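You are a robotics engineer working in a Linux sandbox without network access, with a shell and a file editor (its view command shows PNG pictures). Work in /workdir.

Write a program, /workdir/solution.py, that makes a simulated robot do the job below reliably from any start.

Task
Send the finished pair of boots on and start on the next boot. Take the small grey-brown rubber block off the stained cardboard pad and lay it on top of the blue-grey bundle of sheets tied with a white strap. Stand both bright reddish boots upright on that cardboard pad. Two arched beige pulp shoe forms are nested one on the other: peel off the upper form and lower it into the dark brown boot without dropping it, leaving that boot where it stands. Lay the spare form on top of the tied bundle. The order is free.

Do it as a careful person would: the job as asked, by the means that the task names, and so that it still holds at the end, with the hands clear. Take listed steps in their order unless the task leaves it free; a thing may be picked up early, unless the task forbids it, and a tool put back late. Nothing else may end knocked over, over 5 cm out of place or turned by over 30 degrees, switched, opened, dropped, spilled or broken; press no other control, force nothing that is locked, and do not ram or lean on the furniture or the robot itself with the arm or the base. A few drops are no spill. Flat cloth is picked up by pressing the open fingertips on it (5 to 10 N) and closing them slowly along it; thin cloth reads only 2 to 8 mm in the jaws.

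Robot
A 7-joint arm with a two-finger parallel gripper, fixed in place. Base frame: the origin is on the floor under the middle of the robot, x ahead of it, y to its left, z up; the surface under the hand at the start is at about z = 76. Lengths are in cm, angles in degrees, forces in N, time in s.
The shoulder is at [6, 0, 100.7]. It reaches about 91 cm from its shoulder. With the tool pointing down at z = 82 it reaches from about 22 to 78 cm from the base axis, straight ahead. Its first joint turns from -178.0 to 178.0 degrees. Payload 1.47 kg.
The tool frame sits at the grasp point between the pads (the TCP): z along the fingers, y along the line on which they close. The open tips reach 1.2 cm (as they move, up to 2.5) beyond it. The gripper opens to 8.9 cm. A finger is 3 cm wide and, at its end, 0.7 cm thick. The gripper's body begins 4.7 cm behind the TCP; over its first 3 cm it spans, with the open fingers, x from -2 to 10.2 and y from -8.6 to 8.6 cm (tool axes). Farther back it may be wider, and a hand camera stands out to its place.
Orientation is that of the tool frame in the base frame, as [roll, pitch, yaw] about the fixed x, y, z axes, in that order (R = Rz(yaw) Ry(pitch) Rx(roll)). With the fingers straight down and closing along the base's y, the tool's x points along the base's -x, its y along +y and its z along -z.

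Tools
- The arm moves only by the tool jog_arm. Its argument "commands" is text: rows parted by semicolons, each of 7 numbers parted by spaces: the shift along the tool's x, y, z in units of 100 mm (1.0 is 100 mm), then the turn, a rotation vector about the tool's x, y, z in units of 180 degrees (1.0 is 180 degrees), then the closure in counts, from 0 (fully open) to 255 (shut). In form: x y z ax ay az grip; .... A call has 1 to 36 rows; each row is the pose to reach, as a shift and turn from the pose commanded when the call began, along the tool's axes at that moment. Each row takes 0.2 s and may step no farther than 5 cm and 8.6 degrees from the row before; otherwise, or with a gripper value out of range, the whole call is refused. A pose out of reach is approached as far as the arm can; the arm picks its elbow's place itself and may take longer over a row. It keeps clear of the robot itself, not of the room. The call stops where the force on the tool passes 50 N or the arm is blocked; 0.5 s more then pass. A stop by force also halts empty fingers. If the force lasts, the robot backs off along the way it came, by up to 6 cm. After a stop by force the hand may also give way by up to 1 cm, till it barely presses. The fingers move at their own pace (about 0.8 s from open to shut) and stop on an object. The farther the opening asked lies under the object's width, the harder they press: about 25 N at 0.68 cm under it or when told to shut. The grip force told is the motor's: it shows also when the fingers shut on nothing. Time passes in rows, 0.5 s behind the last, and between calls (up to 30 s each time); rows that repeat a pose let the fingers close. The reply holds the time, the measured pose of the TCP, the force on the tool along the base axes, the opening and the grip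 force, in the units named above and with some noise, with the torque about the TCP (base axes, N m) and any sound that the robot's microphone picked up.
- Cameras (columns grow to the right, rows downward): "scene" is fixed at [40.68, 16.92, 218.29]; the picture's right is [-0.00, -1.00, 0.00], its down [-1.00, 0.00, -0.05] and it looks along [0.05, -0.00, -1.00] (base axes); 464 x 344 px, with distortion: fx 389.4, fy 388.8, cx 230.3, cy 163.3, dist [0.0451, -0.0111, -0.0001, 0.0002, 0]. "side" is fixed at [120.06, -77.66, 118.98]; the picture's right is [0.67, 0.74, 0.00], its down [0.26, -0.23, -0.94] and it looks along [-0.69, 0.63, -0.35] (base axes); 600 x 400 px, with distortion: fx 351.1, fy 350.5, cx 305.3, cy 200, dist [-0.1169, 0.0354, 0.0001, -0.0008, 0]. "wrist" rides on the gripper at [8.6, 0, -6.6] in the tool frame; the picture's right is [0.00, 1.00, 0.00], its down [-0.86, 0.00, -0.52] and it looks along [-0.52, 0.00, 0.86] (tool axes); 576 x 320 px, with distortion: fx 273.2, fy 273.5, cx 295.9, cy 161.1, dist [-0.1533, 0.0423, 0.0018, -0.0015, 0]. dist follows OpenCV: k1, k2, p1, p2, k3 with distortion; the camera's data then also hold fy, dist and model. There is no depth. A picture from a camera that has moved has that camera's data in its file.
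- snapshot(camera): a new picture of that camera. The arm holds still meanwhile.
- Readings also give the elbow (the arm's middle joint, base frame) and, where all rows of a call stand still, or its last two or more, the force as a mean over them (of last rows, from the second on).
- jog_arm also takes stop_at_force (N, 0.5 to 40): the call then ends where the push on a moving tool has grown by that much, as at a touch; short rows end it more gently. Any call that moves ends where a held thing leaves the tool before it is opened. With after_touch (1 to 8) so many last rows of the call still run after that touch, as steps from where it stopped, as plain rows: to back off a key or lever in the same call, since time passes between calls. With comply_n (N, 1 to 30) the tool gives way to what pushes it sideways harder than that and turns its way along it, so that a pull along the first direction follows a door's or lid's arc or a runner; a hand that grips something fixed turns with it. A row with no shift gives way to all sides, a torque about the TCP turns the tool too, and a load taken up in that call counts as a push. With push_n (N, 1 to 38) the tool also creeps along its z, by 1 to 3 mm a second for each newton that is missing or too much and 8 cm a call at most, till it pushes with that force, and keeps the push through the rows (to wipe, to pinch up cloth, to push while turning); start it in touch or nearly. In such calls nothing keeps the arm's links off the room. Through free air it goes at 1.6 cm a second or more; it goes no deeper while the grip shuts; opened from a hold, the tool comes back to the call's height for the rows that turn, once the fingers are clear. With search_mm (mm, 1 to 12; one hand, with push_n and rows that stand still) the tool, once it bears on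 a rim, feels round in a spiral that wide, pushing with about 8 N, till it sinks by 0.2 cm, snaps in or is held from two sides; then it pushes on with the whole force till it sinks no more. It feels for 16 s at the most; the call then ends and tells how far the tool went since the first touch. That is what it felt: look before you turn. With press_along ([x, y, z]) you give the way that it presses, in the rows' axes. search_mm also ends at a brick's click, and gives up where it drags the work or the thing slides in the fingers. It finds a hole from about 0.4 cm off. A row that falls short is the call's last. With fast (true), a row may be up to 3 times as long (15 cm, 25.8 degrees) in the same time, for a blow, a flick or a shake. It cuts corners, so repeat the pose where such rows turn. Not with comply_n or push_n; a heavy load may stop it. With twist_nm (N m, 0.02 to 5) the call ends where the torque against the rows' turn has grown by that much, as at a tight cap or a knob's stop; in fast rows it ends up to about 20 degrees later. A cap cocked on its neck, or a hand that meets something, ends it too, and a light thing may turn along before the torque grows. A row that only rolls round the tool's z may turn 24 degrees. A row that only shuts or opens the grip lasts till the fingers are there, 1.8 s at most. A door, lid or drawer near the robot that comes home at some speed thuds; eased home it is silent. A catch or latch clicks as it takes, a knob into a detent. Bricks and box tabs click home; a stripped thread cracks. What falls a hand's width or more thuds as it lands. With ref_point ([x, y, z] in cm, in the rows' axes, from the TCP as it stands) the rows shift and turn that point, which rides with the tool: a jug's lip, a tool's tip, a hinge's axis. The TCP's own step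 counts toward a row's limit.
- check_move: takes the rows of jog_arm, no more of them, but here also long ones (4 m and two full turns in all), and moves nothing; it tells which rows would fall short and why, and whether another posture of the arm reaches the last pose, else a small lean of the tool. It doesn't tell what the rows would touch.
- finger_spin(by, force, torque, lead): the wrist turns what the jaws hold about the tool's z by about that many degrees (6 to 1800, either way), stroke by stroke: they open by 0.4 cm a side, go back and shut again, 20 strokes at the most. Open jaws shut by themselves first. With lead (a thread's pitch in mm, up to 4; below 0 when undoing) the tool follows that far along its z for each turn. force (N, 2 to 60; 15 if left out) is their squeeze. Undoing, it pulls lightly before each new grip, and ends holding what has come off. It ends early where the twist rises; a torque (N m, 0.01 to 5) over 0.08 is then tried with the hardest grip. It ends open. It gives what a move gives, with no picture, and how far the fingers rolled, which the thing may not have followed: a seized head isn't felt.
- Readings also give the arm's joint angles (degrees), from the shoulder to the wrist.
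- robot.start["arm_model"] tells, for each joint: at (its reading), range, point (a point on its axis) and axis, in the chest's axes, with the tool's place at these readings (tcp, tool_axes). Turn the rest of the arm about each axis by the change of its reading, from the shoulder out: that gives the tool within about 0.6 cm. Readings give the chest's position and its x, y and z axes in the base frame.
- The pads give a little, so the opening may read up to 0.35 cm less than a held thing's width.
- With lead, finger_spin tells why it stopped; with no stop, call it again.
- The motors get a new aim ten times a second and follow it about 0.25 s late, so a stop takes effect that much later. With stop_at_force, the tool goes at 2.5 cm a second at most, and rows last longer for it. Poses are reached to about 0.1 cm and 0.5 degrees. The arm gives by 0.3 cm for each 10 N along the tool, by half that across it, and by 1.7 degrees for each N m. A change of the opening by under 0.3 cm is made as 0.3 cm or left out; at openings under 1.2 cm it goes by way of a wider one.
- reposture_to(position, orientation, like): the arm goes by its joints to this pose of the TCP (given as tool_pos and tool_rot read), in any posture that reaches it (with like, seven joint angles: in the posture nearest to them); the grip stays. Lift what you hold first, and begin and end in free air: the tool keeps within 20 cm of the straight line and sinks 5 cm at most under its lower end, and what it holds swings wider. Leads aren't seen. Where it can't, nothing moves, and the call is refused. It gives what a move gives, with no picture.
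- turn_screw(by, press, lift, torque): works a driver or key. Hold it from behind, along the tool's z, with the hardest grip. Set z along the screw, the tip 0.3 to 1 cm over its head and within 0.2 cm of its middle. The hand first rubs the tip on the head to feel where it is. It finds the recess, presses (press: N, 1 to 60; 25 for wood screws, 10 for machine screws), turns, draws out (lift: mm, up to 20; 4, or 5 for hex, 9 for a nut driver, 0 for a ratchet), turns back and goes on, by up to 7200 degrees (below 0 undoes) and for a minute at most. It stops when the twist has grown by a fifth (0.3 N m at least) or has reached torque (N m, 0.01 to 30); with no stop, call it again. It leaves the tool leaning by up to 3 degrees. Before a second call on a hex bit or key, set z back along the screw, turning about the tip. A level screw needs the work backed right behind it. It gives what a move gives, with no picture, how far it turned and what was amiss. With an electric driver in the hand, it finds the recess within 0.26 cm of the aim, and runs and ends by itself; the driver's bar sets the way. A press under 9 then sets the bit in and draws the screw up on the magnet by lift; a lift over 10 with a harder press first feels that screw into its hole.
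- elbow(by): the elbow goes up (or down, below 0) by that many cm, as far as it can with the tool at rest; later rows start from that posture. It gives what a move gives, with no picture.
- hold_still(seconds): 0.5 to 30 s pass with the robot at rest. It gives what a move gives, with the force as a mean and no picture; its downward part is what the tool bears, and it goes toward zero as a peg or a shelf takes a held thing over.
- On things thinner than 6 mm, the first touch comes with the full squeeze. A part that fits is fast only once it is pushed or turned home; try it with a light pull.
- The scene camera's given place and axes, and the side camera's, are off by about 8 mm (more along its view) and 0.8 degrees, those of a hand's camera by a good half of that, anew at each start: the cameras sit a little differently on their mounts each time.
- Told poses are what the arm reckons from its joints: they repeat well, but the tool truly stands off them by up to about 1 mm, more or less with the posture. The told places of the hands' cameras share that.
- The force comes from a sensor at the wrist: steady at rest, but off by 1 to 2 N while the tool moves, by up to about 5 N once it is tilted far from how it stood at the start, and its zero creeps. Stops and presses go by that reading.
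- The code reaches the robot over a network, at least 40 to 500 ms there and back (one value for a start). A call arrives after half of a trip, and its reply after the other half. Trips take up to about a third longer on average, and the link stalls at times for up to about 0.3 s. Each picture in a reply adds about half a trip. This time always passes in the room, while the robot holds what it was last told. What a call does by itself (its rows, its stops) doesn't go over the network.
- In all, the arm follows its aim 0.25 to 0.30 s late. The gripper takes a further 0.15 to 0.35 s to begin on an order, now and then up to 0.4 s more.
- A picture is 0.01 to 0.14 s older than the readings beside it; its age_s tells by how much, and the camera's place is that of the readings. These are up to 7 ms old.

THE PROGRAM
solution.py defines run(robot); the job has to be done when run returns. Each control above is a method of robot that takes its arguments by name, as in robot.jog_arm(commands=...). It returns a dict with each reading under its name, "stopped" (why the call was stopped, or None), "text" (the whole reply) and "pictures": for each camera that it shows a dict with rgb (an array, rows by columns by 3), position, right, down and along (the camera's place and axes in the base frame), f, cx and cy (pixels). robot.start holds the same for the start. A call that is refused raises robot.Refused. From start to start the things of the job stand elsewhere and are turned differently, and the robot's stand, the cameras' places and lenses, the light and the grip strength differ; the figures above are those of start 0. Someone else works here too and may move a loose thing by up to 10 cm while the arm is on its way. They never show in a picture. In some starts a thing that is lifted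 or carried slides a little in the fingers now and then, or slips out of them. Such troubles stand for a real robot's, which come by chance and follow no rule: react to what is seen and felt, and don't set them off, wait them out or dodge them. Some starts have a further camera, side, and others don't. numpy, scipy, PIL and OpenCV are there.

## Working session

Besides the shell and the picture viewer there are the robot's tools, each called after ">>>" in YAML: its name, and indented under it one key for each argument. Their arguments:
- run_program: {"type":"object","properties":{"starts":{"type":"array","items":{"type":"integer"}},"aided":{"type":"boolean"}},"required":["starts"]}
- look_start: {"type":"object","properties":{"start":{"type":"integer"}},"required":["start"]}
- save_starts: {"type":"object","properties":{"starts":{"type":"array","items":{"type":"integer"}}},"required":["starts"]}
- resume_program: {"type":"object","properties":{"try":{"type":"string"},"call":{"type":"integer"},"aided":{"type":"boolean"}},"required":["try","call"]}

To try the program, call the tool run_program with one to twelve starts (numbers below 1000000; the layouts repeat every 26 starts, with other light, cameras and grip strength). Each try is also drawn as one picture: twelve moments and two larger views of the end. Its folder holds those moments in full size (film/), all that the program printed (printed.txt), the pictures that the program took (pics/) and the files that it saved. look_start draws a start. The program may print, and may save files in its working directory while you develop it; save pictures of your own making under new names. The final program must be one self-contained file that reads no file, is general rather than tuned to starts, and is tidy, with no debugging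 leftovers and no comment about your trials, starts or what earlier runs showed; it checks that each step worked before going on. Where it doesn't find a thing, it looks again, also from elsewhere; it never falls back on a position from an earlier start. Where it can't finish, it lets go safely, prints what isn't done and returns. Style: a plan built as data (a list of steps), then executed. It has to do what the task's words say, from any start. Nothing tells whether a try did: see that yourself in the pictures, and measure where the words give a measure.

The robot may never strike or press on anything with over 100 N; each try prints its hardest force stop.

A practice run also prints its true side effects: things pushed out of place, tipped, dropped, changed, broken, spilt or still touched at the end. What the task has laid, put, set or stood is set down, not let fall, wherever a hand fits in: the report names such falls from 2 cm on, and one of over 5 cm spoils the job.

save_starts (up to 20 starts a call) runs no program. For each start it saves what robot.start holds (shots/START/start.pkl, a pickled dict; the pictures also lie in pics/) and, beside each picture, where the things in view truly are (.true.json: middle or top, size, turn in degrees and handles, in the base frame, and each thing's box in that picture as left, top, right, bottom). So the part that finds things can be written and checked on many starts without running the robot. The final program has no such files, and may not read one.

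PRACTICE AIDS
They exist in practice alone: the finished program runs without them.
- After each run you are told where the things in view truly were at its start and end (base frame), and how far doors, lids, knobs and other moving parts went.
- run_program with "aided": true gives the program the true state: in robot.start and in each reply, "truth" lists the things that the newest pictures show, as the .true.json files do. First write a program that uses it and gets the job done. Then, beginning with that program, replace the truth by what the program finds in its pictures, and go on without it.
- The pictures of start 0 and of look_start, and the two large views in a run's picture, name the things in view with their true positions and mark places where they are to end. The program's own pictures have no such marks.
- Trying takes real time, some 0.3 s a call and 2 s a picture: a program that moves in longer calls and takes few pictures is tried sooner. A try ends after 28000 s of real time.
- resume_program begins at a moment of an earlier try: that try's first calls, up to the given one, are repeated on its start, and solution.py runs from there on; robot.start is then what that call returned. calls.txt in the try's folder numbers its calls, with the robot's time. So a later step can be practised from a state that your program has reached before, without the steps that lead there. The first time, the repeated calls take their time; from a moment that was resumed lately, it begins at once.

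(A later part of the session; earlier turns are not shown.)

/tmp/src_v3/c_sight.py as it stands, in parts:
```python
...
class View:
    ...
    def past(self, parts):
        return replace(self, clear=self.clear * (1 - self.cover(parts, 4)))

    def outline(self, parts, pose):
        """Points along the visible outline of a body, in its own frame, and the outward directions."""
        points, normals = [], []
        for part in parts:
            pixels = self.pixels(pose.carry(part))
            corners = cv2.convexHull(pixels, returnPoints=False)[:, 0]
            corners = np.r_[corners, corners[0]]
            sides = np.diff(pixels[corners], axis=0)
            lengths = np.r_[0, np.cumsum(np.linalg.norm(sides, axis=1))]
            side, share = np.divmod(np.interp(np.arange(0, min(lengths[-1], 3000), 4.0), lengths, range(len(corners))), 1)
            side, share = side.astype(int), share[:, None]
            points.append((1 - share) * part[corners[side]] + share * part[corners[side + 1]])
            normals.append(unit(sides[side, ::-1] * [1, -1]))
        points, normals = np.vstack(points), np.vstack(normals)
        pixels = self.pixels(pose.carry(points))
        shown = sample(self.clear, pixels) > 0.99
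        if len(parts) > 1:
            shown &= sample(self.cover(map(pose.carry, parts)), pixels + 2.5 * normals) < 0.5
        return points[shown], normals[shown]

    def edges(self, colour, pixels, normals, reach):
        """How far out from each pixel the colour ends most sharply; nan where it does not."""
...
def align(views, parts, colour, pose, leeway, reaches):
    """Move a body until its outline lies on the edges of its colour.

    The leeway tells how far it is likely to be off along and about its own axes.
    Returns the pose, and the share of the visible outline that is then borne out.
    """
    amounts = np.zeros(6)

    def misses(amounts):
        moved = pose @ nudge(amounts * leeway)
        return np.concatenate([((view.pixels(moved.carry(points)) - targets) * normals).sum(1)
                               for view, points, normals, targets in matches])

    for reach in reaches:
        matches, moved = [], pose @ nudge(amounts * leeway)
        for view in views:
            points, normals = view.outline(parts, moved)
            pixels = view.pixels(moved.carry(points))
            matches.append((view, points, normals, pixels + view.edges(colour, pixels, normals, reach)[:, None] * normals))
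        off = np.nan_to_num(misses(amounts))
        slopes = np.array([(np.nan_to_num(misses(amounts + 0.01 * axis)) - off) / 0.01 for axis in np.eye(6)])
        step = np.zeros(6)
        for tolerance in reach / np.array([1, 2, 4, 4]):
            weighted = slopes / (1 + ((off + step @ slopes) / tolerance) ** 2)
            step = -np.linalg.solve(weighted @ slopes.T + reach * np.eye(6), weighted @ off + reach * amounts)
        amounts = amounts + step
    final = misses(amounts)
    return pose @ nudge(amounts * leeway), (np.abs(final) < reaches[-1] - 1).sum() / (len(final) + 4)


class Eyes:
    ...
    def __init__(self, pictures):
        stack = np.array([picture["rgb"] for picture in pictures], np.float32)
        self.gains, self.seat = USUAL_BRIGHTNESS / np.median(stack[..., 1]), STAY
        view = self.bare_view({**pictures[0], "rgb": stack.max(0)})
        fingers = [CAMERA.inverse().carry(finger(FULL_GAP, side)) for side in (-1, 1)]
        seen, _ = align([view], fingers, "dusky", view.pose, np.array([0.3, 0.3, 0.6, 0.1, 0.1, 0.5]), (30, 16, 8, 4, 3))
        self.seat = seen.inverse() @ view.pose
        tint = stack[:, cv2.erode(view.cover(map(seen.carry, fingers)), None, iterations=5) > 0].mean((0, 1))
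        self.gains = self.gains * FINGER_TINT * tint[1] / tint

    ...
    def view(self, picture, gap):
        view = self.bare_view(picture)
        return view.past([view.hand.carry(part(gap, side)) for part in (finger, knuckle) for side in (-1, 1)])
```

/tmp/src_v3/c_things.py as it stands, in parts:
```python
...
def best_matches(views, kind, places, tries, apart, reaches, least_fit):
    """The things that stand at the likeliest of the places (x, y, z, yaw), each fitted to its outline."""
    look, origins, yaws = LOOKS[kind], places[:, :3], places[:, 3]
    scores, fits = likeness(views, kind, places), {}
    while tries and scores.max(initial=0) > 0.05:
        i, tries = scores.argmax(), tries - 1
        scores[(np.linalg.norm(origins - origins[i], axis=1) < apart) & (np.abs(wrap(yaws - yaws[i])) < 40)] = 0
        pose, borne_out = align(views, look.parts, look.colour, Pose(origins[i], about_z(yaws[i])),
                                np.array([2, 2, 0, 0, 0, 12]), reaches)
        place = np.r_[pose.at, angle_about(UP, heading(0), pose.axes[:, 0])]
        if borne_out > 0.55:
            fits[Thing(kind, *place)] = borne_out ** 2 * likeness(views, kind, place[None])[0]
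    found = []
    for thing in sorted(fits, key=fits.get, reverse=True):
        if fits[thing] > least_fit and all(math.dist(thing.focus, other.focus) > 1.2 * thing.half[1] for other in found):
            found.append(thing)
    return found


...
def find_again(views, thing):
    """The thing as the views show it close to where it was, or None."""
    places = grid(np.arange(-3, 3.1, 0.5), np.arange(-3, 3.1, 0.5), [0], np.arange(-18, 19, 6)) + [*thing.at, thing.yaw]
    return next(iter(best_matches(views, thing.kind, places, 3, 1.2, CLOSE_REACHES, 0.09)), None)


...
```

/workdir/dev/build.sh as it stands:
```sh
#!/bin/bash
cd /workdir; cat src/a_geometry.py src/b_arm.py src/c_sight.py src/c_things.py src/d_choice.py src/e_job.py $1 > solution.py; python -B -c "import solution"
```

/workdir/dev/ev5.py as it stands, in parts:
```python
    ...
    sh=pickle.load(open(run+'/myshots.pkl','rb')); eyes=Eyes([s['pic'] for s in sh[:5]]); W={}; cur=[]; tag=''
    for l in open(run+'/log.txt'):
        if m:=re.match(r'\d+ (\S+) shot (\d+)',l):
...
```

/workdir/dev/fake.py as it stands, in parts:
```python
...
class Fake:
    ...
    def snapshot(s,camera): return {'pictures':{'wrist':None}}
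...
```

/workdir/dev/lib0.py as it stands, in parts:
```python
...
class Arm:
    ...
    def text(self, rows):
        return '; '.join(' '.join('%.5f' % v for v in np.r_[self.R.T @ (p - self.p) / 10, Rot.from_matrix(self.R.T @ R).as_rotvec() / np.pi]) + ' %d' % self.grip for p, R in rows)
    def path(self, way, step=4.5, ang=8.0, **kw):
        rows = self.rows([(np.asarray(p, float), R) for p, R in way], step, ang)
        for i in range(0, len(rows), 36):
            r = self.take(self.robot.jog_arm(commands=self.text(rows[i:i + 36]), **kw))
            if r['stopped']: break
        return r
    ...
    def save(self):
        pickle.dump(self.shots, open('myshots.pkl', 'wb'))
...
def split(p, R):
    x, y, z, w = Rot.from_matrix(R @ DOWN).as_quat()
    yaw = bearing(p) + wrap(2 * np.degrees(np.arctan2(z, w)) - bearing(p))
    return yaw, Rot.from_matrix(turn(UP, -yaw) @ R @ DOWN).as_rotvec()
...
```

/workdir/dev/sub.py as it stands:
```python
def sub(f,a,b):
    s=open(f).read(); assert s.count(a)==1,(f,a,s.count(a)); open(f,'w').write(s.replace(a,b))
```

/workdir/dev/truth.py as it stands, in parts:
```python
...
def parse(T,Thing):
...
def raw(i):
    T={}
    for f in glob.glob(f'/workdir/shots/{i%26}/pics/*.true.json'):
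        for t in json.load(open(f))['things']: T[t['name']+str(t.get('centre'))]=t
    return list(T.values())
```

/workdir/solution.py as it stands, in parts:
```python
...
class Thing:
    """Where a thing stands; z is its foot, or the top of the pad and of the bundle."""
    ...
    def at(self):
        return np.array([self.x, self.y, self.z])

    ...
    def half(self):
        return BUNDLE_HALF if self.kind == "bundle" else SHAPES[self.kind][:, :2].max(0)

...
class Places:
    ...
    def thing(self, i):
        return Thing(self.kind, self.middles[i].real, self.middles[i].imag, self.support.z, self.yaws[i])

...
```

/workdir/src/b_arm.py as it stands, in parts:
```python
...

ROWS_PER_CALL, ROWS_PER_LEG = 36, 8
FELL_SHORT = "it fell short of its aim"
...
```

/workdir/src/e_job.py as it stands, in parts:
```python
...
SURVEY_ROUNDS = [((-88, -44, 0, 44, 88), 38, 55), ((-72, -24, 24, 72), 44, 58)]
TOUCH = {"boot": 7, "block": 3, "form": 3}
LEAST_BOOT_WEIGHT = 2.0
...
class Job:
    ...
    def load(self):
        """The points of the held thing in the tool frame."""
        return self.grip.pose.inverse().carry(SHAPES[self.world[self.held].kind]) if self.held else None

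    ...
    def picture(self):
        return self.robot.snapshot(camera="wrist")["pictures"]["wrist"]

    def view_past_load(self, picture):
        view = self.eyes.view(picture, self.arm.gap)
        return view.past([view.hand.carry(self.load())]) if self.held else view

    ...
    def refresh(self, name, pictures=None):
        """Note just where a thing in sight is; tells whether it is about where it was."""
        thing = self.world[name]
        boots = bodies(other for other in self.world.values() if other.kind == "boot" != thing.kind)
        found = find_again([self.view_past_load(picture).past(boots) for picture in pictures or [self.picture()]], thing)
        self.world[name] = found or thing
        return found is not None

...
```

```bash
cd /workdir; ls runs/051_start1046 runs/051_start1046/pics | head -30; cat dev/truth.py | head -30
```

```text
runs/051_start1046:
calls.txt
film
film.png
log.txt
myshots.pkl
pics
printed.txt
solution.py

runs/051_start1046/pics:
000_scene.json
000_scene.png
000_side.json
000_side.png
000_wrist.json
000_wrist.png
007_wrist.json
007_wrist.png
012_wrist.json
012_wrist.png
017_wrist.json
017_wrist.png
022_wrist.json
022_wrist.png
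027_wrist.json
027_wrist.png
041_wrist.json
041_wrist.png
044_wrist.json
import json,glob,numpy as np
def parse(T,Thing):
    out={}
    for t in sorted(T,key=lambda t:(t.get('centre') or t.get('top'))[2]):
        c=t.get('centre') or t.get('top'); n=t['name']
        if 'block' in n: out['block']=Thing('block',c[0],c[1],c[2]-1.1,t['yaw'])
        if 'pad' in n: out['pad']=Thing('pad',c[0],c[1],75.9,t['yaw'])
        if 'bundle' in n: out['bundle']=Thing('bundle',c[0],c[1],81.5,t['yaw'])
        if 'boot' in n: out['dark boot' if 'dark' in n else 'first boot' if 'right' in n else 'second boot']=Thing('boot',c[0],c[1],t['foot_top_z'][0],t['yaw'])
        if 'pulp' in n: out['spare form' if 'spare form' not in out else 'upper form']=Thing('form',c[0],c[1],c[2]-4.9,t['yaw'])
    return out
def raw(i):
    T={}
    for f in glob.glob(f'/workdir/shots/{i%26}/pics/*.true.json'):
        for t in json.load(open(f))['things']: T[t['name']+str(t.get('centre'))]=t
    return list(T.values())
```

```bash
cd /workdir; cat > dev/mv.py <<'EOF'
import sys,glob,re; sys.path[:0]=['dev','.']
from solution import *
import truth
n=0
for run in sorted(sum([glob.glob(a) for a in sys.argv[1:]],[])):
    st=int(run.split('start')[1]); T=truth.parse(truth.raw(st),Thing); W={}
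    try: L=open(run+'/log.txt').readlines()
    except OSError: continue
    for l in L:
        if l.startswith('#seen'):
            k=l[6:l.index('[')-1]; W.setdefault(k,Thing(k.split()[-1],*map(float,l[l.index('[')+1:l.index(']')].split())))
    d={k:min([math.dist(t.at[:2],u.at[:2]) for u in T.values() if u.kind==t.kind] or [0]) for k,t in W.items()}
    n+=bool(d)
    if d and max(d.values())>1.5: print(run,{k:round(v,1) for k,v in d.items() if v>1.5})
print(n)
EOF
python dev/mv.py 'runs/04[0-9]*' 'runs/05*'
```

```text
53
```

```bash
cd /workdir; cat > /tmp/e.py <<'EOF'
import sys; sys.path.insert(0,'dev')
from sub import sub
sub('src/c_sight.py','''            side, share = np.divmod(np.interp(np.arange(0, min(lengths[-1], 3000), 4.0), lengths, range(len(corners))), 1)
''','''            stations = np.arange(0, min(lengths[-1], 3000), 4.0)
            side, share = np.divmod(np.interp(stations, lengths, range(len(corners))), 1)
''')
sub('src/c_sight.py','''            matches.append((view, points, normals, pixels + view.edges(colour, pixels, normals, reach)[:, None] * normals))
''','''            targets = pixels + view.edges(colour, pixels, normals, reach)[:, None] * normals
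            matches.append((view, points, normals, targets))
''')
sub('src/c_sight.py','''        seen, _ = align([view], fingers, "dusky", view.pose, np.array([0.3, 0.3, 0.6, 0.1, 0.1, 0.5]), (30, 16, 8, 4, 3))
''','''        leeway = np.array([0.3, 0.3, 0.6, 0.1, 0.1, 0.5])
        seen, _ = align([view], fingers, "dusky", view.pose, leeway, (30, 16, 8, 4, 3))
''')
sub('src/c_things.py','''        if fits[thing] > least_fit and all(math.dist(thing.focus, other.focus) > 1.2 * thing.half[1] for other in found):
''','''        distinct = all(math.dist(thing.focus, other.focus) > 1.2 * thing.half[1] for other in found)
        if distinct and fits[thing] > least_fit:
''')
sub('src/e_job.py','''        found = find_again([self.view_past_load(picture).past(boots) for picture in pictures or [self.picture()]], thing)
''','''        views = [self.view_past_load(picture).past(boots) for picture in pictures or [self.picture()]]
        found = find_again(views, thing)
''')
sub('src/b_arm.py','ROWS_PER_CALL, ROWS_PER_LEG = 36, 8','ROWS_PER_CALL = 36')
sub('src/e_job.py','TOUCH = {','ROWS_PER_LEG = 8\nTOUCH = {')
EOF
python /tmp/e.py; dev/build.sh; awk 'length>120' solution.py; grep -n "#" solution.py; python - <<'EOF'
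import pickle,glob,numpy as np
P=np.array([pickle.load(open(f,'rb'))['chest position'] for f in glob.glob('/workdir/shots/*/start.pkl')]); print(len(P),P.min(0),P.max(0))
print([(l,26*(7001+37*i)+l) for i,l in enumerate([1,6,10,13,14,21,25,0,2,9,19,23])])
EOF
md5sum solution.py; cp solution.py /tmp/final_a.py
```

```text
21:# ---------------------------------------------------------------- geometry
131:# ---------------------------------------------------------------- the things
214:# ---------------------------------------------------------------- reach and clearance
374:# ---------------------------------------------------------------- the arm
462:# ---------------------------------------------------------------- pictures
631:# ---------------------------------------------------------------- finding the things
807:# ---------------------------------------------------------------- choosing grips and places
813:# The tongue's x and z in the boot's frame and the form's toe-down pitch, from above the shaft to the insole.
992:# ---------------------------------------------------------------- handling
994:# Bearings, distance from the shoulder and pitch of the hand; the second round is for what the first one misses.
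1268:# ---------------------------------------------------------------- the plan
26 [-1.0000e-02 -3.0000e-02  1.0068e+02] [1.0000e-02 1.0000e-02 1.0072e+02]
[(1, 182027), (6, 182994), (10, 183960), (13, 184925), (14, 185888), (21, 186857), (25, 187823), (0, 188760), (2, 189724), (9, 190693), (19, 191665), (23, 192631)]
12204189f317428f480a91f45d35baa4  solution.py
```

>>> run_program:
  starts: [182027,182994,183960,184925,185888,186857,187823,188760,189724,190693,191665,192631]

```text
start 182027: the program ran to its end; ended at 397 s after 209 calls; force stops 0; side effects: none; picture: runs/054_start182027/film.png
truly, at the start (base frame, cm): crepe rubber block middle [43.1, -66.8, 77.0], turned 41.0 degrees; tied sheet bundle top [71.2, 17.6, 81.5], turned -140.0 degrees; reddish right boot middle [15.6, -38.7, 85.8], turned -68.0 degrees; stained cardboard pad middle [48.9, -55.1, 75.7], turned 41.0 degrees; reddish left boot middle [23.8, -33.5, 85.9], turned -61.0 degrees; pulp shoe form middle [3.3, -47.2, 81.3], turned -35.0 degrees; dark right boot middle [36.6, -17.6, 85.8], turned -70.0 degrees; pulp shoe form middle [3.3, -47.2, 80.9], turned -35.0 degrees
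truly, at the end (base frame, cm): crepe rubber block middle [79.6, 22.2, 82.6], turned 130.0 degrees; tied sheet bundle top [71.2, 17.6, 81.5], turned -140.0 degrees; reddish right boot middle [44.8, -58.3, 85.7], turned 1.0 degrees; stained cardboard pad middle [49.0, -55.1, 75.7], turned 41.0 degrees; reddish left boot middle [58.4, -46.8, 85.7], turned -14.0 degrees; pulp shoe form middle [35.9, -15.9, 86.7], turned -70.0 degrees; dark right boot middle [36.6, -17.6, 85.8], turned -70.0 degrees; pulp shoe form middle [66.2, 13.2, 86.4], turned 175.0 degrees
truly, parts that move: ledge stop button slides from 0 (shut) to 4 (open) mm: -0 at the start, -0 to -0 on the way, -0 at the end
All done.

start 182994: the program ran to its end; ended at 424 s after 246 calls; force stops 0; side effects: none; picture: runs/054_start182994/film.png
truly, at the start (base frame, cm): crepe rubber block middle [77.3, 49.9, 77.0], turned 143.0 degrees; tied sheet bundle top [2.0, 57.3, 81.5], turned -38.0 degrees; reddish right boot middle [49.3, 12.1, 85.8], turned 22.0 degrees; stained cardboard pad middle [64.7, 53.2, 75.7], turned 143.0 degrees; reddish left boot middle [44.1, 20.3, 85.9], turned 29.0 degrees; pulp shoe form middle [57.8, -0.2, 81.3], turned 55.0 degrees; dark right boot middle [26.3, 35.5, 85.8], turned -132.0 degrees; pulp shoe form middle [57.8, -0.3, 80.9], turned 55.0 degrees
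truly, at the end (base frame, cm): crepe rubber block middle [-4.9, 60.5, 82.6], turned 172.0 degrees; tied sheet bundle top [2.0, 57.3, 81.5], turned -38.0 degrees; reddish right boot middle [72.3, 47.6, 85.7], turned -2.0 degrees; stained cardboard pad middle [64.8, 53.2, 75.7], turned 143.0 degrees; reddish left boot middle [56.5, 59.9, 85.7], turned 11.0 degrees; pulp shoe form middle [27.7, 37.4, 85.7], turned -132.0 degrees; dark right boot middle [26.4, 35.6, 85.8], turned -132.0 degrees; pulp shoe form middle [8.8, 51.9, 86.4], turned 82.0 degrees
Setback in 'lower the upper form into the dark boot': the upper form is not in the fingers.
All done.

start 183960: the program ran to its end; ended at 475 s after 235 calls; force stops 0; side effects: none; picture: runs/054_start183960/film.png
truly, at the start (base frame, cm): crepe rubber block middle [44.2, -75.4, 77.0], turned 66.0 degrees; tied sheet bundle top [76.7, 21.6, 81.5], turned 106.0 degrees; reddish right boot middle [22.7, -31.6, 85.8], turned -68.0 degrees; stained cardboard pad middle [44.6, -62.4, 75.7], turned 66.0 degrees; reddish left boot middle [30.8, -26.4, 85.9], turned -61.0 degrees; pulp shoe form middle [10.4, -40.2, 81.3], turned -35.0 degrees; dark right boot middle [46.4, -3.8, 85.8], turned 138.0 degrees; pulp shoe form middle [10.3, -40.1, 80.9], turned -35.0 degrees
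truly, at the end (base frame, cm): crepe rubber block middle [78.2, 30.6, 82.6], turned 105.0 degrees; tied sheet bundle top [76.7, 21.6, 81.5], turned 106.0 degrees; reddish right boot middle [49.6, -51.4, 85.7], turned 122.0 degrees; stained cardboard pad middle [44.6, -62.4, 75.7], turned 66.0 degrees; reddish left boot middle [40.9, -66.4, 85.7], turned -84.0 degrees; pulp shoe form middle [47.8, -5.1, 86.8], turned 140.0 degrees; dark right boot middle [46.4, -3.8, 85.8], turned 138.0 degrees; pulp shoe form middle [78.5, 14.2, 86.4], turned 165.0 degrees
truly, parts that move: ledge stop button slides from 0 (shut) to 4 (open) mm: -0 at the start, -0 to -0 on the way, -0 at the end
All done.

start 184925: the program ran to its end; ended at 361 s after 198 calls; force stops 0; side effects: none; picture: runs/054_start184925/film.png
truly, at the start (base frame, cm): crepe rubber block middle [92.3, -14.3, 77.0], turned 97.0 degrees; tied sheet bundle top [39.5, 56.9, 81.5], turned 65.0 degrees; reddish right boot middle [43.3, -11.4, 85.8], turned -23.0 degrees; stained cardboard pad middle [85.8, -3.0, 75.7], turned 97.0 degrees; reddish left boot middle [45.5, -1.5, 85.9], turned -20.0 degrees; pulp shoe form middle [40.8, -26.0, 81.3], turned 10.0 degrees; dark right boot middle [42.9, 16.1, 85.8], turned 10.0 degrees; pulp shoe form middle [40.7, -26.1, 80.9], turned 10.0 degrees
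truly, at the end (base frame, cm): crepe rubber block middle [42.0, 67.2, 82.6], turned 155.0 degrees; tied sheet bundle top [39.5, 56.9, 81.5], turned 65.0 degrees; reddish right boot middle [86.2, -13.4, 85.7], turned -48.0 degrees; stained cardboard pad middle [85.8, -3.0, 75.7], turned 97.0 degrees; reddish left boot middle [84.9, 6.2, 85.7], turned -35.0 degrees; pulp shoe form middle [41.0, 15.8, 86.8], turned 12.0 degrees; dark right boot middle [42.8, 16.1, 85.8], turned 10.0 degrees; pulp shoe form middle [36.6, 51.6, 86.4], turned -159.0 degrees
All done.

start 185888: the program ran to its end; ended at 391 s after 230 calls; force stops 0; side effects: none; picture: runs/054_start185888/film.png
truly, at the start (base frame, cm): crepe rubber block middle [38.7, -76.2, 77.0], turned 28.0 degrees; tied sheet bundle top [63.0, 12.9, 81.5], turned -134.0 degrees; reddish right boot middle [22.7, -31.6, 85.8], turned -68.0 degrees; stained cardboard pad middle [47.0, -66.2, 75.7], turned 28.0 degrees; reddish left boot middle [30.8, -26.4, 85.9], turned -61.0 degrees; pulp shoe form middle [10.4, -40.2, 81.3], turned -35.0 degrees; dark right boot middle [42.1, -12.5, 85.8], turned 142.0 degrees; pulp shoe form middle [10.3, -40.1, 80.9], turned -35.0 degrees
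truly, at the end (base frame, cm): crepe rubber block middle [71.3, 18.4, 82.6], turned 136.0 degrees; tied sheet bundle top [63.0, 12.9, 81.5], turned -134.0 degrees; reddish right boot middle [36.0, -69.6, 85.7], turned 175.0 degrees; stained cardboard pad middle [47.0, -66.2, 75.7], turned 28.0 degrees; reddish left boot middle [56.2, -60.3, 85.7], turned -15.0 degrees; pulp shoe form middle [43.5, -13.5, 86.6], turned 142.0 degrees; dark right boot middle [42.1, -12.5, 85.8], turned 142.0 degrees; pulp shoe form middle [58.7, 8.4, 86.4], turned -179.0 degrees
All done.

start 186857: the program ran to its end; ended at 369 s after 212 calls; force stops 0; side effects: none; picture: runs/054_start186857/film.png
truly, at the start (base frame, cm): crepe rubber block middle [48.2, -67.4, 77.0], turned -169.0 degrees; tied sheet bundle top [74.7, 23.5, 81.5], turned 49.0 degrees; reddish right boot middle [15.6, -38.7, 85.8], turned -68.0 degrees; stained cardboard pad middle [37.2, -74.5, 75.7], turned -169.0 degrees; reddish left boot middle [23.8, -33.5, 85.9], turned -61.0 degrees; pulp shoe form middle [3.3, -47.2, 81.3], turned -35.0 degrees; dark right boot middle [34.6, -18.9, 85.8], turned -35.0 degrees; pulp shoe form middle [3.3, -47.2, 80.9], turned -35.0 degrees
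truly, at the end (base frame, cm): crepe rubber block middle [82.6, 30.4, 82.6], turned -40.0 degrees; tied sheet bundle top [74.7, 23.5, 81.5], turned 49.0 degrees; reddish right boot middle [39.2, -74.2, 85.7], turned -43.0 degrees; stained cardboard pad middle [37.2, -74.5, 75.7], turned -169.0 degrees; reddish left boot middle [23.2, -76.1, 85.7], turned -42.0 degrees; pulp shoe form middle [33.1, -17.9, 86.7], turned -35.0 degrees; dark right boot middle [34.6, -18.9, 85.8], turned -35.0 degrees; pulp shoe form middle [70.5, 19.6, 86.4], turned -176.0 degrees
truly, parts that move: ledge stop button slides from 0 (shut) to 4 (open) mm: -0 at the start, -0 to -0 on the way, -0 at the end
All done.

start 187823: the program ran to its end; ended at 341 s after 192 calls; force stops 0; side effects: none; picture: runs/054_start187823/film.png
truly, at the start (base frame, cm): crepe rubber block middle [80.5, -11.2, 77.0], turned -100.0 degrees; tied sheet bundle top [36.6, 54.0, 81.5], turned 119.0 degrees; reddish right boot middle [38.4, -26.3, 85.8], turned -23.0 degrees; stained cardboard pad middle [83.3, -23.9, 75.7], turned -100.0 degrees; reddish left boot middle [40.5, -16.9, 85.9], turned -16.0 degrees; pulp shoe form middle [35.7, -41.1, 81.3], turned 10.0 degrees; dark right boot middle [34.5, 7.4, 85.8], turned -61.0 degrees; pulp shoe form middle [35.7, -41.1, 80.9], turned 10.0 degrees
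truly, at the end (base frame, cm): crepe rubber block middle [30.9, 60.0, 82.6], turned -31.0 degrees; tied sheet bundle top [36.6, 54.0, 81.5], turned 119.0 degrees; reddish right boot middle [81.3, -33.7, 85.7], turned -65.0 degrees; stained cardboard pad middle [83.3, -23.9, 75.7], turned -100.0 degrees; reddish left boot middle [85.7, -10.9, 85.7], turned 29.0 degrees; pulp shoe form middle [33.5, 9.0, 86.7], turned -61.0 degrees; dark right boot middle [34.5, 7.4, 85.8], turned -61.0 degrees; pulp shoe form middle [40.2, 46.8, 86.4], turned 59.0 degrees
truly, parts that move: ledge stop button slides from 0 (shut) to 4 (open) mm: -0 at the start, -0 to -0 on the way, -0 at the end
All done.

start 188760: the program ran to its end; ended at 321 s after 193 calls; force stops 0; side effects: none; picture: runs/054_start188760/film.png
truly, at the start (base frame, cm): crepe rubber block middle [77.9, -29.9, 77.0], turned 78.0 degrees; tied sheet bundle top [38.3, 59.0, 81.5], turned 107.0 degrees; reddish right boot middle [38.4, -26.3, 85.8], turned -23.0 degrees; stained cardboard pad middle [75.5, -17.1, 75.7], turned 78.0 degrees; reddish left boot middle [40.5, -16.9, 85.9], turned -16.0 degrees; pulp shoe form middle [35.7, -41.1, 81.3], turned 10.0 degrees; dark right boot middle [38.4, 16.5, 85.8], turned 43.0 degrees; pulp shoe form middle [35.7, -41.1, 80.9], turned 10.0 degrees
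truly, at the end (base frame, cm): crepe rubber block middle [33.9, 65.8, 82.6], turned 137.0 degrees; tied sheet bundle top [38.3, 59.0, 81.5], turned 107.0 degrees; reddish right boot middle [74.0, -24.5, 85.7], turned 39.0 degrees; stained cardboard pad middle [75.5, -17.1, 75.7], turned 78.0 degrees; reddish left boot middle [77.6, -6.9, 85.7], turned 32.0 degrees; pulp shoe form middle [37.1, 15.1, 86.7], turned 43.0 degrees; dark right boot middle [38.4, 16.5, 85.8], turned 43.0 degrees; pulp shoe form middle [40.6, 51.1, 86.4], turned 47.0 degrees
truly, parts that move: ledge stop button slides from 0 (shut) to 4 (open) mm: -0 at the start, -0 to -0 on the way, -0 at the end
All done.

start 189724: the program ran to its end; ended at 374 s after 213 calls; force stops 0; side effects: none; picture: runs/054_start189724/film.png
truly, at the start (base frame, cm): crepe rubber block middle [42.6, -67.9, 77.0], turned 42.0 degrees; tied sheet bundle top [71.9, 25.0, 81.5], turned 3.0 degrees; reddish right boot middle [22.7, -31.6, 85.8], turned -68.0 degrees; stained cardboard pad middle [48.1, -56.1, 75.7], turned 42.0 degrees; reddish left boot middle [30.8, -26.4, 85.9], turned -61.0 degrees; pulp shoe form middle [10.4, -40.2, 81.3], turned -35.0 degrees; dark right boot middle [48.1, -5.7, 85.8], turned 137.0 degrees; pulp shoe form middle [10.3, -40.1, 80.9], turned -35.0 degrees
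truly, at the end (base frame, cm): crepe rubber block middle [82.1, 23.6, 82.6], turned 93.0 degrees; tied sheet bundle top [71.9, 25.0, 81.5], turned 3.0 degrees; reddish right boot middle [44.2, -59.3, 85.7], turned 2.0 degrees; stained cardboard pad middle [48.1, -56.1, 75.7], turned 42.0 degrees; reddish left boot middle [57.4, -47.3, 85.7], turned -13.0 degrees; pulp shoe form middle [49.6, -6.9, 86.7], turned 137.0 degrees; dark right boot middle [48.1, -5.7, 85.8], turned 137.0 degrees; pulp shoe form middle [65.8, 24.8, 86.4], turned -133.0 degrees
All done.

start 190693: the program ran to its end; ended at 327 s after 193 calls; force stops 0; side effects: none; picture: runs/054_start190693/film.png
truly, at the start (base frame, cm): crepe rubber block middle [57.4, -56.4, 77.0], turned -121.0 degrees; tied sheet bundle top [56.6, 1.8, 81.5], turned -125.0 degrees; reddish right boot middle [12.0, -49.3, 85.8], turned -68.0 degrees; stained cardboard pad middle [55.4, -69.2, 75.7], turned -121.0 degrees; reddish left boot middle [20.2, -44.1, 85.9], turned -61.0 degrees; pulp shoe form middle [-0.2, -57.8, 81.3], turned -35.0 degrees; dark right boot middle [31.1, -29.5, 85.8], turned -35.0 degrees; pulp shoe form middle [-0.3, -57.8, 80.9], turned -35.0 degrees
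truly, at the end (base frame, cm): crepe rubber block middle [59.7, 9.6, 82.6], turned -94.0 degrees; tied sheet bundle top [56.6, 1.8, 81.5], turned -125.0 degrees; reddish right boot middle [52.1, -74.4, 85.7], turned -86.0 degrees; stained cardboard pad middle [55.4, -69.2, 75.7], turned -121.0 degrees; reddish left boot middle [62.4, -58.1, 85.7], turned -68.0 degrees; pulp shoe form middle [29.5, -28.5, 86.8], turned -35.0 degrees; dark right boot middle [31.1, -29.5, 85.8], turned -35.0 degrees; pulp shoe form middle [52.1, -4.6, 86.4], turned -4.0 degrees
All done.

start 191665: the program ran to its end; ended at 317 s after 194 calls; force stops 0; side effects: none; picture: runs/054_start191665/film.png
truly, at the start (base frame, cm): crepe rubber block middle [81.4, -8.8, 77.0], turned -119.0 degrees; tied sheet bundle top [34.3, 41.2, 81.5], turned 131.0 degrees; reddish right boot middle [38.4, -31.3, 85.8], turned -23.0 degrees; stained cardboard pad middle [80.1, -21.7, 75.7], turned -119.0 degrees; reddish left boot middle [40.5, -21.9, 85.9], turned -16.0 degrees; pulp shoe form middle [35.7, -46.1, 81.3], turned 10.0 degrees; dark right boot middle [38.9, -4.9, 85.8], turned 16.0 degrees; pulp shoe form middle [35.7, -46.1, 80.9], turned 10.0 degrees
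truly, at the end (base frame, cm): crepe rubber block middle [26.3, 47.6, 82.6], turned -109.0 degrees; tied sheet bundle top [34.3, 41.2, 81.5], turned 131.0 degrees; reddish right boot middle [75.4, -30.5, 85.7], turned 25.0 degrees; stained cardboard pad middle [80.1, -21.7, 75.7], turned -119.0 degrees; reddish left boot middle [82.8, -13.2, 85.7], turned 33.0 degrees; pulp shoe form middle [37.3, -5.5, 86.6], turned 16.0 degrees; dark right boot middle [38.9, -4.9, 85.8], turned 16.0 degrees; pulp shoe form middle [38.4, 36.8, 86.4], turned 86.0 degrees
All done.

start 192631: the program ran to its end; ended at 380 s after 209 calls; force stops 0; side effects: none; picture: runs/054_start192631/film.png
truly, at the start (base frame, cm): crepe rubber block middle [53.0, -68.3, 77.0], turned 68.0 degrees; tied sheet bundle top [77.6, 21.3, 81.5], turned 76.0 degrees; reddish right boot middle [22.7, -31.6, 85.8], turned -68.0 degrees; stained cardboard pad middle [52.9, -55.3, 75.7], turned 68.0 degrees; reddish left boot middle [30.8, -26.4, 85.9], turned -61.0 degrees; pulp shoe form middle [10.4, -40.2, 81.3], turned -35.0 degrees; dark right boot middle [41.7, -11.9, 85.8], turned -35.0 degrees; pulp shoe form middle [10.3, -40.1, 80.9], turned -35.0 degrees
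truly, at the end (base frame, cm): crepe rubber block middle [81.6, 29.0, 82.6], turned 122.0 degrees; tied sheet bundle top [77.6, 21.3, 81.5], turned 76.0 degrees; reddish right boot middle [52.9, -55.6, 85.7], turned -62.0 degrees; stained cardboard pad middle [52.9, -55.3, 75.7], turned 68.0 degrees; reddish left boot middle [57.6, -43.5, 85.7], turned -62.0 degrees; pulp shoe form middle [40.1, -10.8, 86.8], turned -34.0 degrees; dark right boot middle [41.7, -11.9, 85.8], turned -35.0 degrees; pulp shoe form middle [75.1, 11.9, 86.4], turned 166.0 degrees
truly, parts that move: ledge stop button slides from 0 (shut) to 4 (open) mm: -0 at the start, -0 to -0 on the way, -0 at the end
All done.
```

```bash
cd /workdir; r=runs/054_start182994; cut -c1-170 $r/calls.txt | sed -n '125,175p'; ls $r/pics | grep png | tr '\n' ' '; dev/build.sh dev/z_rec.py
```

```text
125 246.0 s reposture_to
126 247.2 s jog_arm
127 247.3 s snapshot
128 249.7 s jog_arm
129 251.1 s reposture_to
130 252.2 s jog_arm
131 252.3 s snapshot
132 254.6 s jog_arm
133 256.0 s reposture_to
134 257.8 s jog_arm
135 258.0 s snapshot
136 263.7 s jog_arm
137 265.4 s reposture_to
138 267.7 s jog_arm
139 268.9 s reposture_to
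140 271.1 s jog_arm
141 272.2 s reposture_to
142 272.3 s snapshot
143 274.8 s jog_arm
144 276.3 s reposture_to
145 277.4 s jog_arm
146 277.5 s snapshot
147 279.1 s jog_arm
148 280.1 s jog_arm
149 283.2 s jog_arm
150 284.5 s jog_arm
151 285.9 s jog_arm
152 287.4 s jog_arm
153 288.6 s jog_arm
154 289.9 s jog_arm
155 291.8 s jog_arm
156 293.7 s jog_arm
157 295.9 s jog_arm
158 296.0 s snapshot
159 298.1 s jog_arm
160 298.2 s snapshot
161 300.7 s jog_arm
162 302.9 s jog_arm
163 304.2 s reposture_to
164 305.5 s jog_arm
165 306.5 s reposture_to
166 306.6 s snapshot
167 309.0 s jog_arm
168 310.5 s reposture_to
169 311.4 s jog_arm
170 311.6 s snapshot
171 314.1 s jog_arm
172 315.4 s reposture_to
173 317.6 s jog_arm
174 319.9 s jog_arm
175 322.0 s jog_arm
000_scene.png 000_side.png 000_wrist.png 006_wrist.png 011_wrist.png 016_wrist.png 020_wrist.png 026_wrist.png 040_wrist.png 043_wrist.png 063_wrist.png 068_wrist.png 072_wrist.png 085_wrist.png 091_wrist.png 094_wrist.png 099_wrist.png 111_wrist.png 117_wrist.png 122_wrist.png 127_wrist.png 149_wrist.png 154_wrist.png 158_wrist.png 162_wrist.png 168_wrist.png 176_wrist.png 180_wrist.png 193_wrist.png 195_wrist.png 202_wrist.png 206_wrist.png 213_wrist.png 226_wrist.png 230_wrist.png 239_wrist.png 242_wrist.png 260_wrist.png 265_wrist.png 269_wrist.png 273_wrist.png 278_wrist.png 282_wrist.png 286_wrist.png 
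```

>>> run_program:
  starts: [182994]
  aided: true

```text
start 182994: the program ran to its end; ended at 354 s after 198 calls; force stops 0; side effects: none; picture: runs/055_start182994/film.png
truly, at the start (base frame, cm): crepe rubber block middle [77.3, 49.9, 77.0], turned 143.0 degrees; tied sheet bundle top [2.0, 57.3, 81.5], turned -38.0 degrees; reddish right boot middle [49.3, 12.1, 85.8], turned 22.0 degrees; stained cardboard pad middle [64.7, 53.2, 75.7], turned 143.0 degrees; reddish left boot middle [44.1, 20.3, 85.9], turned 29.0 degrees; pulp shoe form middle [57.8, -0.2, 81.3], turned 55.0 degrees; dark right boot middle [26.3, 35.5, 85.8], turned -132.0 degrees; pulp shoe form middle [57.8, -0.3, 80.9], turned 55.0 degrees
truly, at the end (base frame, cm): crepe rubber block middle [-5.0, 60.3, 82.6], turned 172.0 degrees; tied sheet bundle top [2.0, 57.3, 81.5], turned -38.0 degrees; reddish right boot middle [72.2, 47.5, 85.7], turned -2.0 degrees; stained cardboard pad middle [64.7, 53.2, 75.7], turned 143.0 degrees; reddish left boot middle [56.4, 60.0, 85.7], turned 11.0 degrees; pulp shoe form middle [27.6, 37.0, 86.8], turned -131.0 degrees; dark right boot middle [26.4, 35.5, 85.8], turned -132.0 degrees; pulp shoe form middle [8.8, 51.9, 86.4], turned 82.0 degrees
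!GRIP 129 upper form [ 0. -0. -0. -0.  0. -0.]
All done.
```

```bash
cd /workdir; r=runs/054_start182994; awk '{printf "%s:%s:%s  ", $1,$2,substr($4,1,4)}' $r/calls.txt | fold -w 4000 | sed 's/.* 84:/84:/' | cut -c1-2600; echo; python - <<'EOF'
from PIL import Image,ImageDraw
r='/workdir/runs/054_start182994/pics/'
ns=[117,122,127,149,154,158,176,180,193,195,213,226]
im=Image.new('RGB',(480*3,267*4))
for i,n in enumerate(ns):
    t=Image.open(r+f'{n:03d}_wrist.png').resize((480,267)); ImageDraw.Draw(t).text((4,4),str(n),fill='yellow'); im.paste(t,(480*(i%3),267*(i//3)))
im.save('/workdir/dev/m.png')
EOF
```

```text
84:179.2:jog_  85:179.3:snap  86:183.2:jog_  87:185.3:jog_  88:187.6:jog_  89:189.2:jog_  90:189.4:snap  91:192.0:jog_  92:194.3:jog_  93:195.4:repo  94:196.2:jog_  95:196.3:snap  96:198.9:jog_  97:200.5:repo  98:201.6:jog_  99:201.7:snap  100:203.5:jog_  101:205.4:jog_  102:209.2:jog_  103:210.5:jog_  104:212.0:jog_  105:213.4:jog_  106:214.6:jog_  107:216.1:jog_  108:217.5:jog_  109:218.9:jog_  110:220.4:jog_  111:221.7:jog_  112:225.9:jog_  113:227.6:jog_  114:230.2:jog_  115:231.3:repo  116:233.7:jog_  117:236.2:jog_  118:237.2:jog_  119:237.3:snap  120:239.7:jog_  121:241.0:jog_  122:242.2:repo  123:242.3:snap  124:244.7:jog_  125:246.0:repo  126:247.2:jog_  127:247.3:snap  128:249.7:jog_  129:251.1:repo  130:252.2:jog_  131:252.3:snap  132:254.6:jog_  133:256.0:repo  134:257.8:jog_  135:258.0:snap  136:263.7:jog_  137:265.4:repo  138:267.7:jog_  139:268.9:repo  140:271.1:jog_  141:272.2:repo  142:272.3:snap  143:274.8:jog_  144:276.3:repo  145:277.4:jog_  146:277.5:snap  147:279.1:jog_  148:280.1:jog_  149:283.2:jog_  150:284.5:jog_  151:285.9:jog_  152:287.4:jog_  153:288.6:jog_  154:289.9:jog_  155:291.8:jog_  156:293.7:jog_  157:295.9:jog_  158:296.0:snap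  159:298.1:jog_  160:298.2:snap  161:300.7:jog_  162:302.9:jog_  163:304.2:repo  164:305.5:jog_  165:306.5:repo  166:306.6:snap  167:309.0:jog_  168:310.5:repo  169:311.4:jog_  170:311.6:snap  171:314.1:jog_  172:315.4:repo  173:317.6:jog_  174:319.9:jog_  175:322.0:jog_  176:322.1:snap  177:323.7:jog_  178:326.0:jog_  179:328.3:jog_  180:331.1:jog_  181:333.0:jog_  182:334.5:jog_  183:335.5:jog_  184:336.8:jog_  185:337.9:jog_  186:339.0:jog_  187:340.1:jog_  188:340.2:snap  189:341.7:jog_  190:344.0:jog_  191:345.3:jog_  192:345.4:snap  193:347.9:jog_  194:349.0:repo  195:351.3:jog_  196:353.5:jog_  197:354.6:repo  198:356.9:jog_  199:359.0:jog_  200:359.1:snap  201:361.6:jog_  202:362.9:jog_  203:363.0:snap  204:364.0:jog_  205:365.1:jog_  206:368.7:jog_  207:370.2:jog_  208:371.6:jog_  209:373.1:jog_  210:374.7:jog_  211:378.0:jog_  212:379.0:repo  213:381.2:jog_  214:382.4:repo  215:384.7:jog_  216:385.8:repo  217:387.4:jog_  218:388.4:repo  219:388.5:snap  220:392.4:jog_  221:393.9:jog_  222:396.6:jog_  223:397.4:jog_  224:397.5:snap  225:400.0:jog_  226:402.5:jog_  227:402.7:snap  228:405.1:jog_  229:407.0:repo  230:408.1:jog_  231:408.2:snap  232:410.6:jog_  233:411.9:repo  234:413.0:jog_  235:413.1:snap  236:415.5:jog_  237:416.8:repo  238:417.9:jog_  239:418.0:snap  240:420.6:jog_  241:422.0:repo  242:424.1:jog_  243:424.2:snap  
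```

View /workdir/dev/m.png

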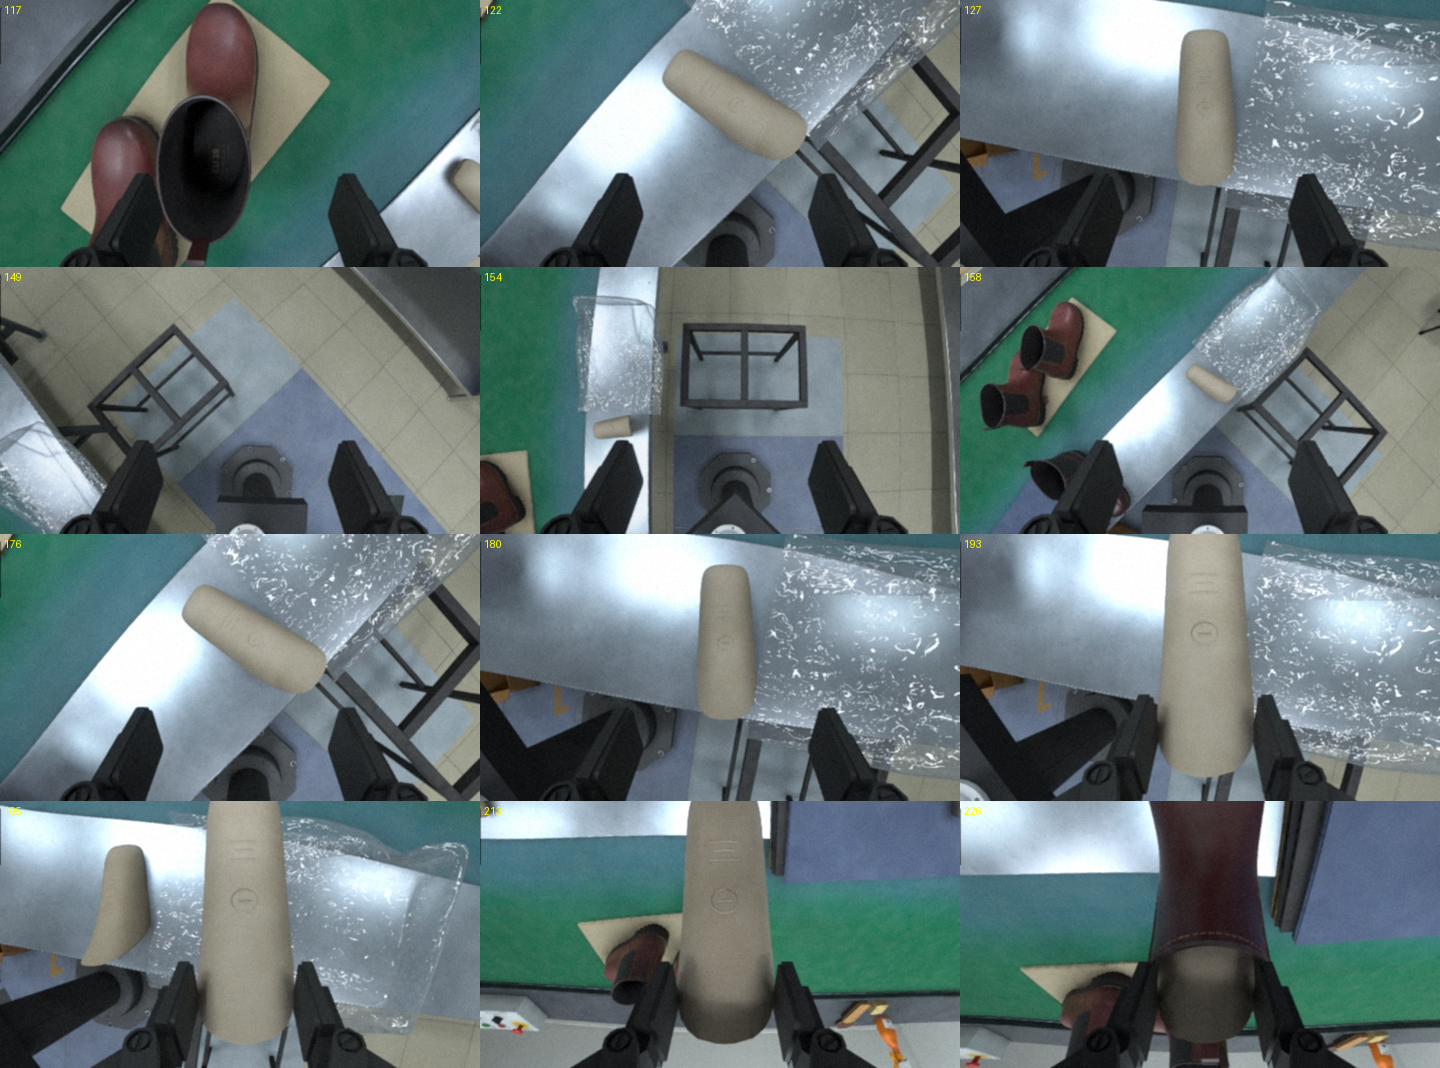

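```bash
cd /workdir; cat > solution.py <<'EOF'
def run(robot):
    r=robot.start
    print(r['tool_pos'],r['finger_gap'],r['gripper_force'],r['contact_force'],r.get('stopped'))
    r=robot.snapshot(camera='wrist')
    print([(t['centre'],t.get('tilt')) for t in r.get('truth',[]) if 'pulp' in t['name']])
EOF
```

```text
(no output)
```

>>> resume_program:
  try: "054_start182994"
  call: 111
  aided: true

```text
start 182994: the program ran to its end; ended at 217 s after 1 calls; force stops 0; side effects: form next is still touched; picture: runs/056_start182994/film.png
truly, at the start (base frame, cm): crepe rubber block middle [77.3, 49.9, 77.0], turned 143.0 degrees; tied sheet bundle top [2.0, 57.3, 81.5], turned -38.0 degrees; reddish right boot middle [49.3, 12.1, 85.8], turned 22.0 degrees; stained cardboard pad middle [64.7, 53.2, 75.7], turned 143.0 degrees; reddish left boot middle [44.1, 20.3, 85.9], turned 29.0 degrees; pulp shoe form middle [57.8, -0.2, 81.3], turned 55.0 degrees; dark right boot middle [26.3, 35.5, 85.8], turned -132.0 degrees; pulp shoe form middle [57.8, -0.3, 80.9], turned 55.0 degrees
truly, at the end (base frame, cm): crepe rubber block middle [-4.9, 60.5, 82.6], turned 172.0 degrees; tied sheet bundle top [2.0, 57.3, 81.5], turned -38.0 degrees; reddish right boot middle [72.3, 47.6, 85.7], turned -2.0 degrees; stained cardboard pad middle [64.7, 53.2, 75.7], turned 143.0 degrees; reddish left boot middle [56.4, 60.1, 85.7], turned 11.0 degrees; pulp shoe form middle [57.8, -0.2, 81.3], turned 55.0 degrees; dark right boot middle [26.3, 35.5, 85.8], turned -132.0 degrees; pulp shoe form middle [57.8, -0.2, 80.9], turned 55.0 degrees; clear form bag middle [75.4, -16.8, 78.5]
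[53.88, -5.84, 85.8] 5.2 6.2 [-0.3, -0.2, 0.0] None
[([57.8, -0.2, 81.3], 3), ([57.8, -0.2, 80.9], 3)]
```

>>> resume_program:
  try: "054_start182994"
  call: 109
  aided: true

```text
start 182994: the program ran to its end; ended at 215 s after 1 calls; force stops 0; side effects: form next is still touched; picture: runs/057_start182994/film.png
truly, at the start (base frame, cm): crepe rubber block middle [77.3, 49.9, 77.0], turned 143.0 degrees; tied sheet bundle top [2.0, 57.3, 81.5], turned -38.0 degrees; reddish right boot middle [49.3, 12.1, 85.8], turned 22.0 degrees; stained cardboard pad middle [64.7, 53.2, 75.7], turned 143.0 degrees; reddish left boot middle [44.1, 20.3, 85.9], turned 29.0 degrees; pulp shoe form middle [57.8, -0.2, 81.3], turned 55.0 degrees; dark right boot middle [26.3, 35.5, 85.8], turned -132.0 degrees; pulp shoe form middle [57.8, -0.3, 80.9], turned 55.0 degrees
truly, at the end (base frame, cm): crepe rubber block middle [-4.9, 60.5, 82.6], turned 172.0 degrees; tied sheet bundle top [2.0, 57.3, 81.5], turned -38.0 degrees; reddish right boot middle [72.3, 47.6, 85.7], turned -2.0 degrees; stained cardboard pad middle [64.7, 53.2, 75.7], turned 143.0 degrees; reddish left boot middle [56.4, 60.1, 85.7], turned 11.0 degrees; pulp shoe form middle [57.8, -0.2, 81.3], turned 55.0 degrees; dark right boot middle [26.3, 35.5, 85.8], turned -132.0 degrees; pulp shoe form middle [57.8, -0.2, 80.9], turned 55.0 degrees; clear form bag middle [75.4, -16.8, 78.5]
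[53.88, -5.84, 85.8] 5.2 26.5 [-0.3, -0.4, 0.2] None
[([57.8, -0.2, 81.3], 3), ([57.8, -0.2, 80.9], 3)]
```

>>> resume_program:
  try: "054_start182994"
  call: 187
  aided: true

```text
start 182994: the program ran to its end; ended at 338 s after 1 calls; force stops 0; side effects: boot a r is still touched; form next is still touched; picture: runs/058_start182994/film.png
truly, at the start (base frame, cm): crepe rubber block middle [77.3, 49.9, 77.0], turned 143.0 degrees; tied sheet bundle top [2.0, 57.3, 81.5], turned -38.0 degrees; reddish right boot middle [49.3, 12.1, 85.8], turned 22.0 degrees; stained cardboard pad middle [64.7, 53.2, 75.7], turned 143.0 degrees; reddish left boot middle [44.1, 20.3, 85.9], turned 29.0 degrees; pulp shoe form middle [57.8, -0.2, 81.3], turned 55.0 degrees; dark right boot middle [26.3, 35.5, 85.8], turned -132.0 degrees; pulp shoe form middle [57.8, -0.3, 80.9], turned 55.0 degrees
truly, at the end (base frame, cm): crepe rubber block middle [-4.9, 60.5, 82.6], turned 172.0 degrees; tied sheet bundle top [2.0, 57.3, 81.5], turned -38.0 degrees; reddish right boot middle [72.3, 47.6, 85.7], turned -2.0 degrees; stained cardboard pad middle [64.7, 53.2, 75.7], turned 143.0 degrees; reddish left boot middle [56.4, 60.1, 85.7], turned 11.0 degrees; pulp shoe form middle [26.7, 35.9, 87.7], turned -132.0 degrees; dark right boot middle [26.4, 35.6, 85.8], turned -132.0 degrees; pulp shoe form middle [57.8, -0.2, 80.9], turned 56.0 degrees; tied sheet bundle middle [1.8, 56.4, 78.7], turned -38.0 degrees
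[28.46, 37.77, 95.71] 5.32 14.7 [0.1, -0.3, 0.4] None
[([26.7, 35.9, 87.7], 43), ([57.8, -0.2, 80.9], 3)]
```

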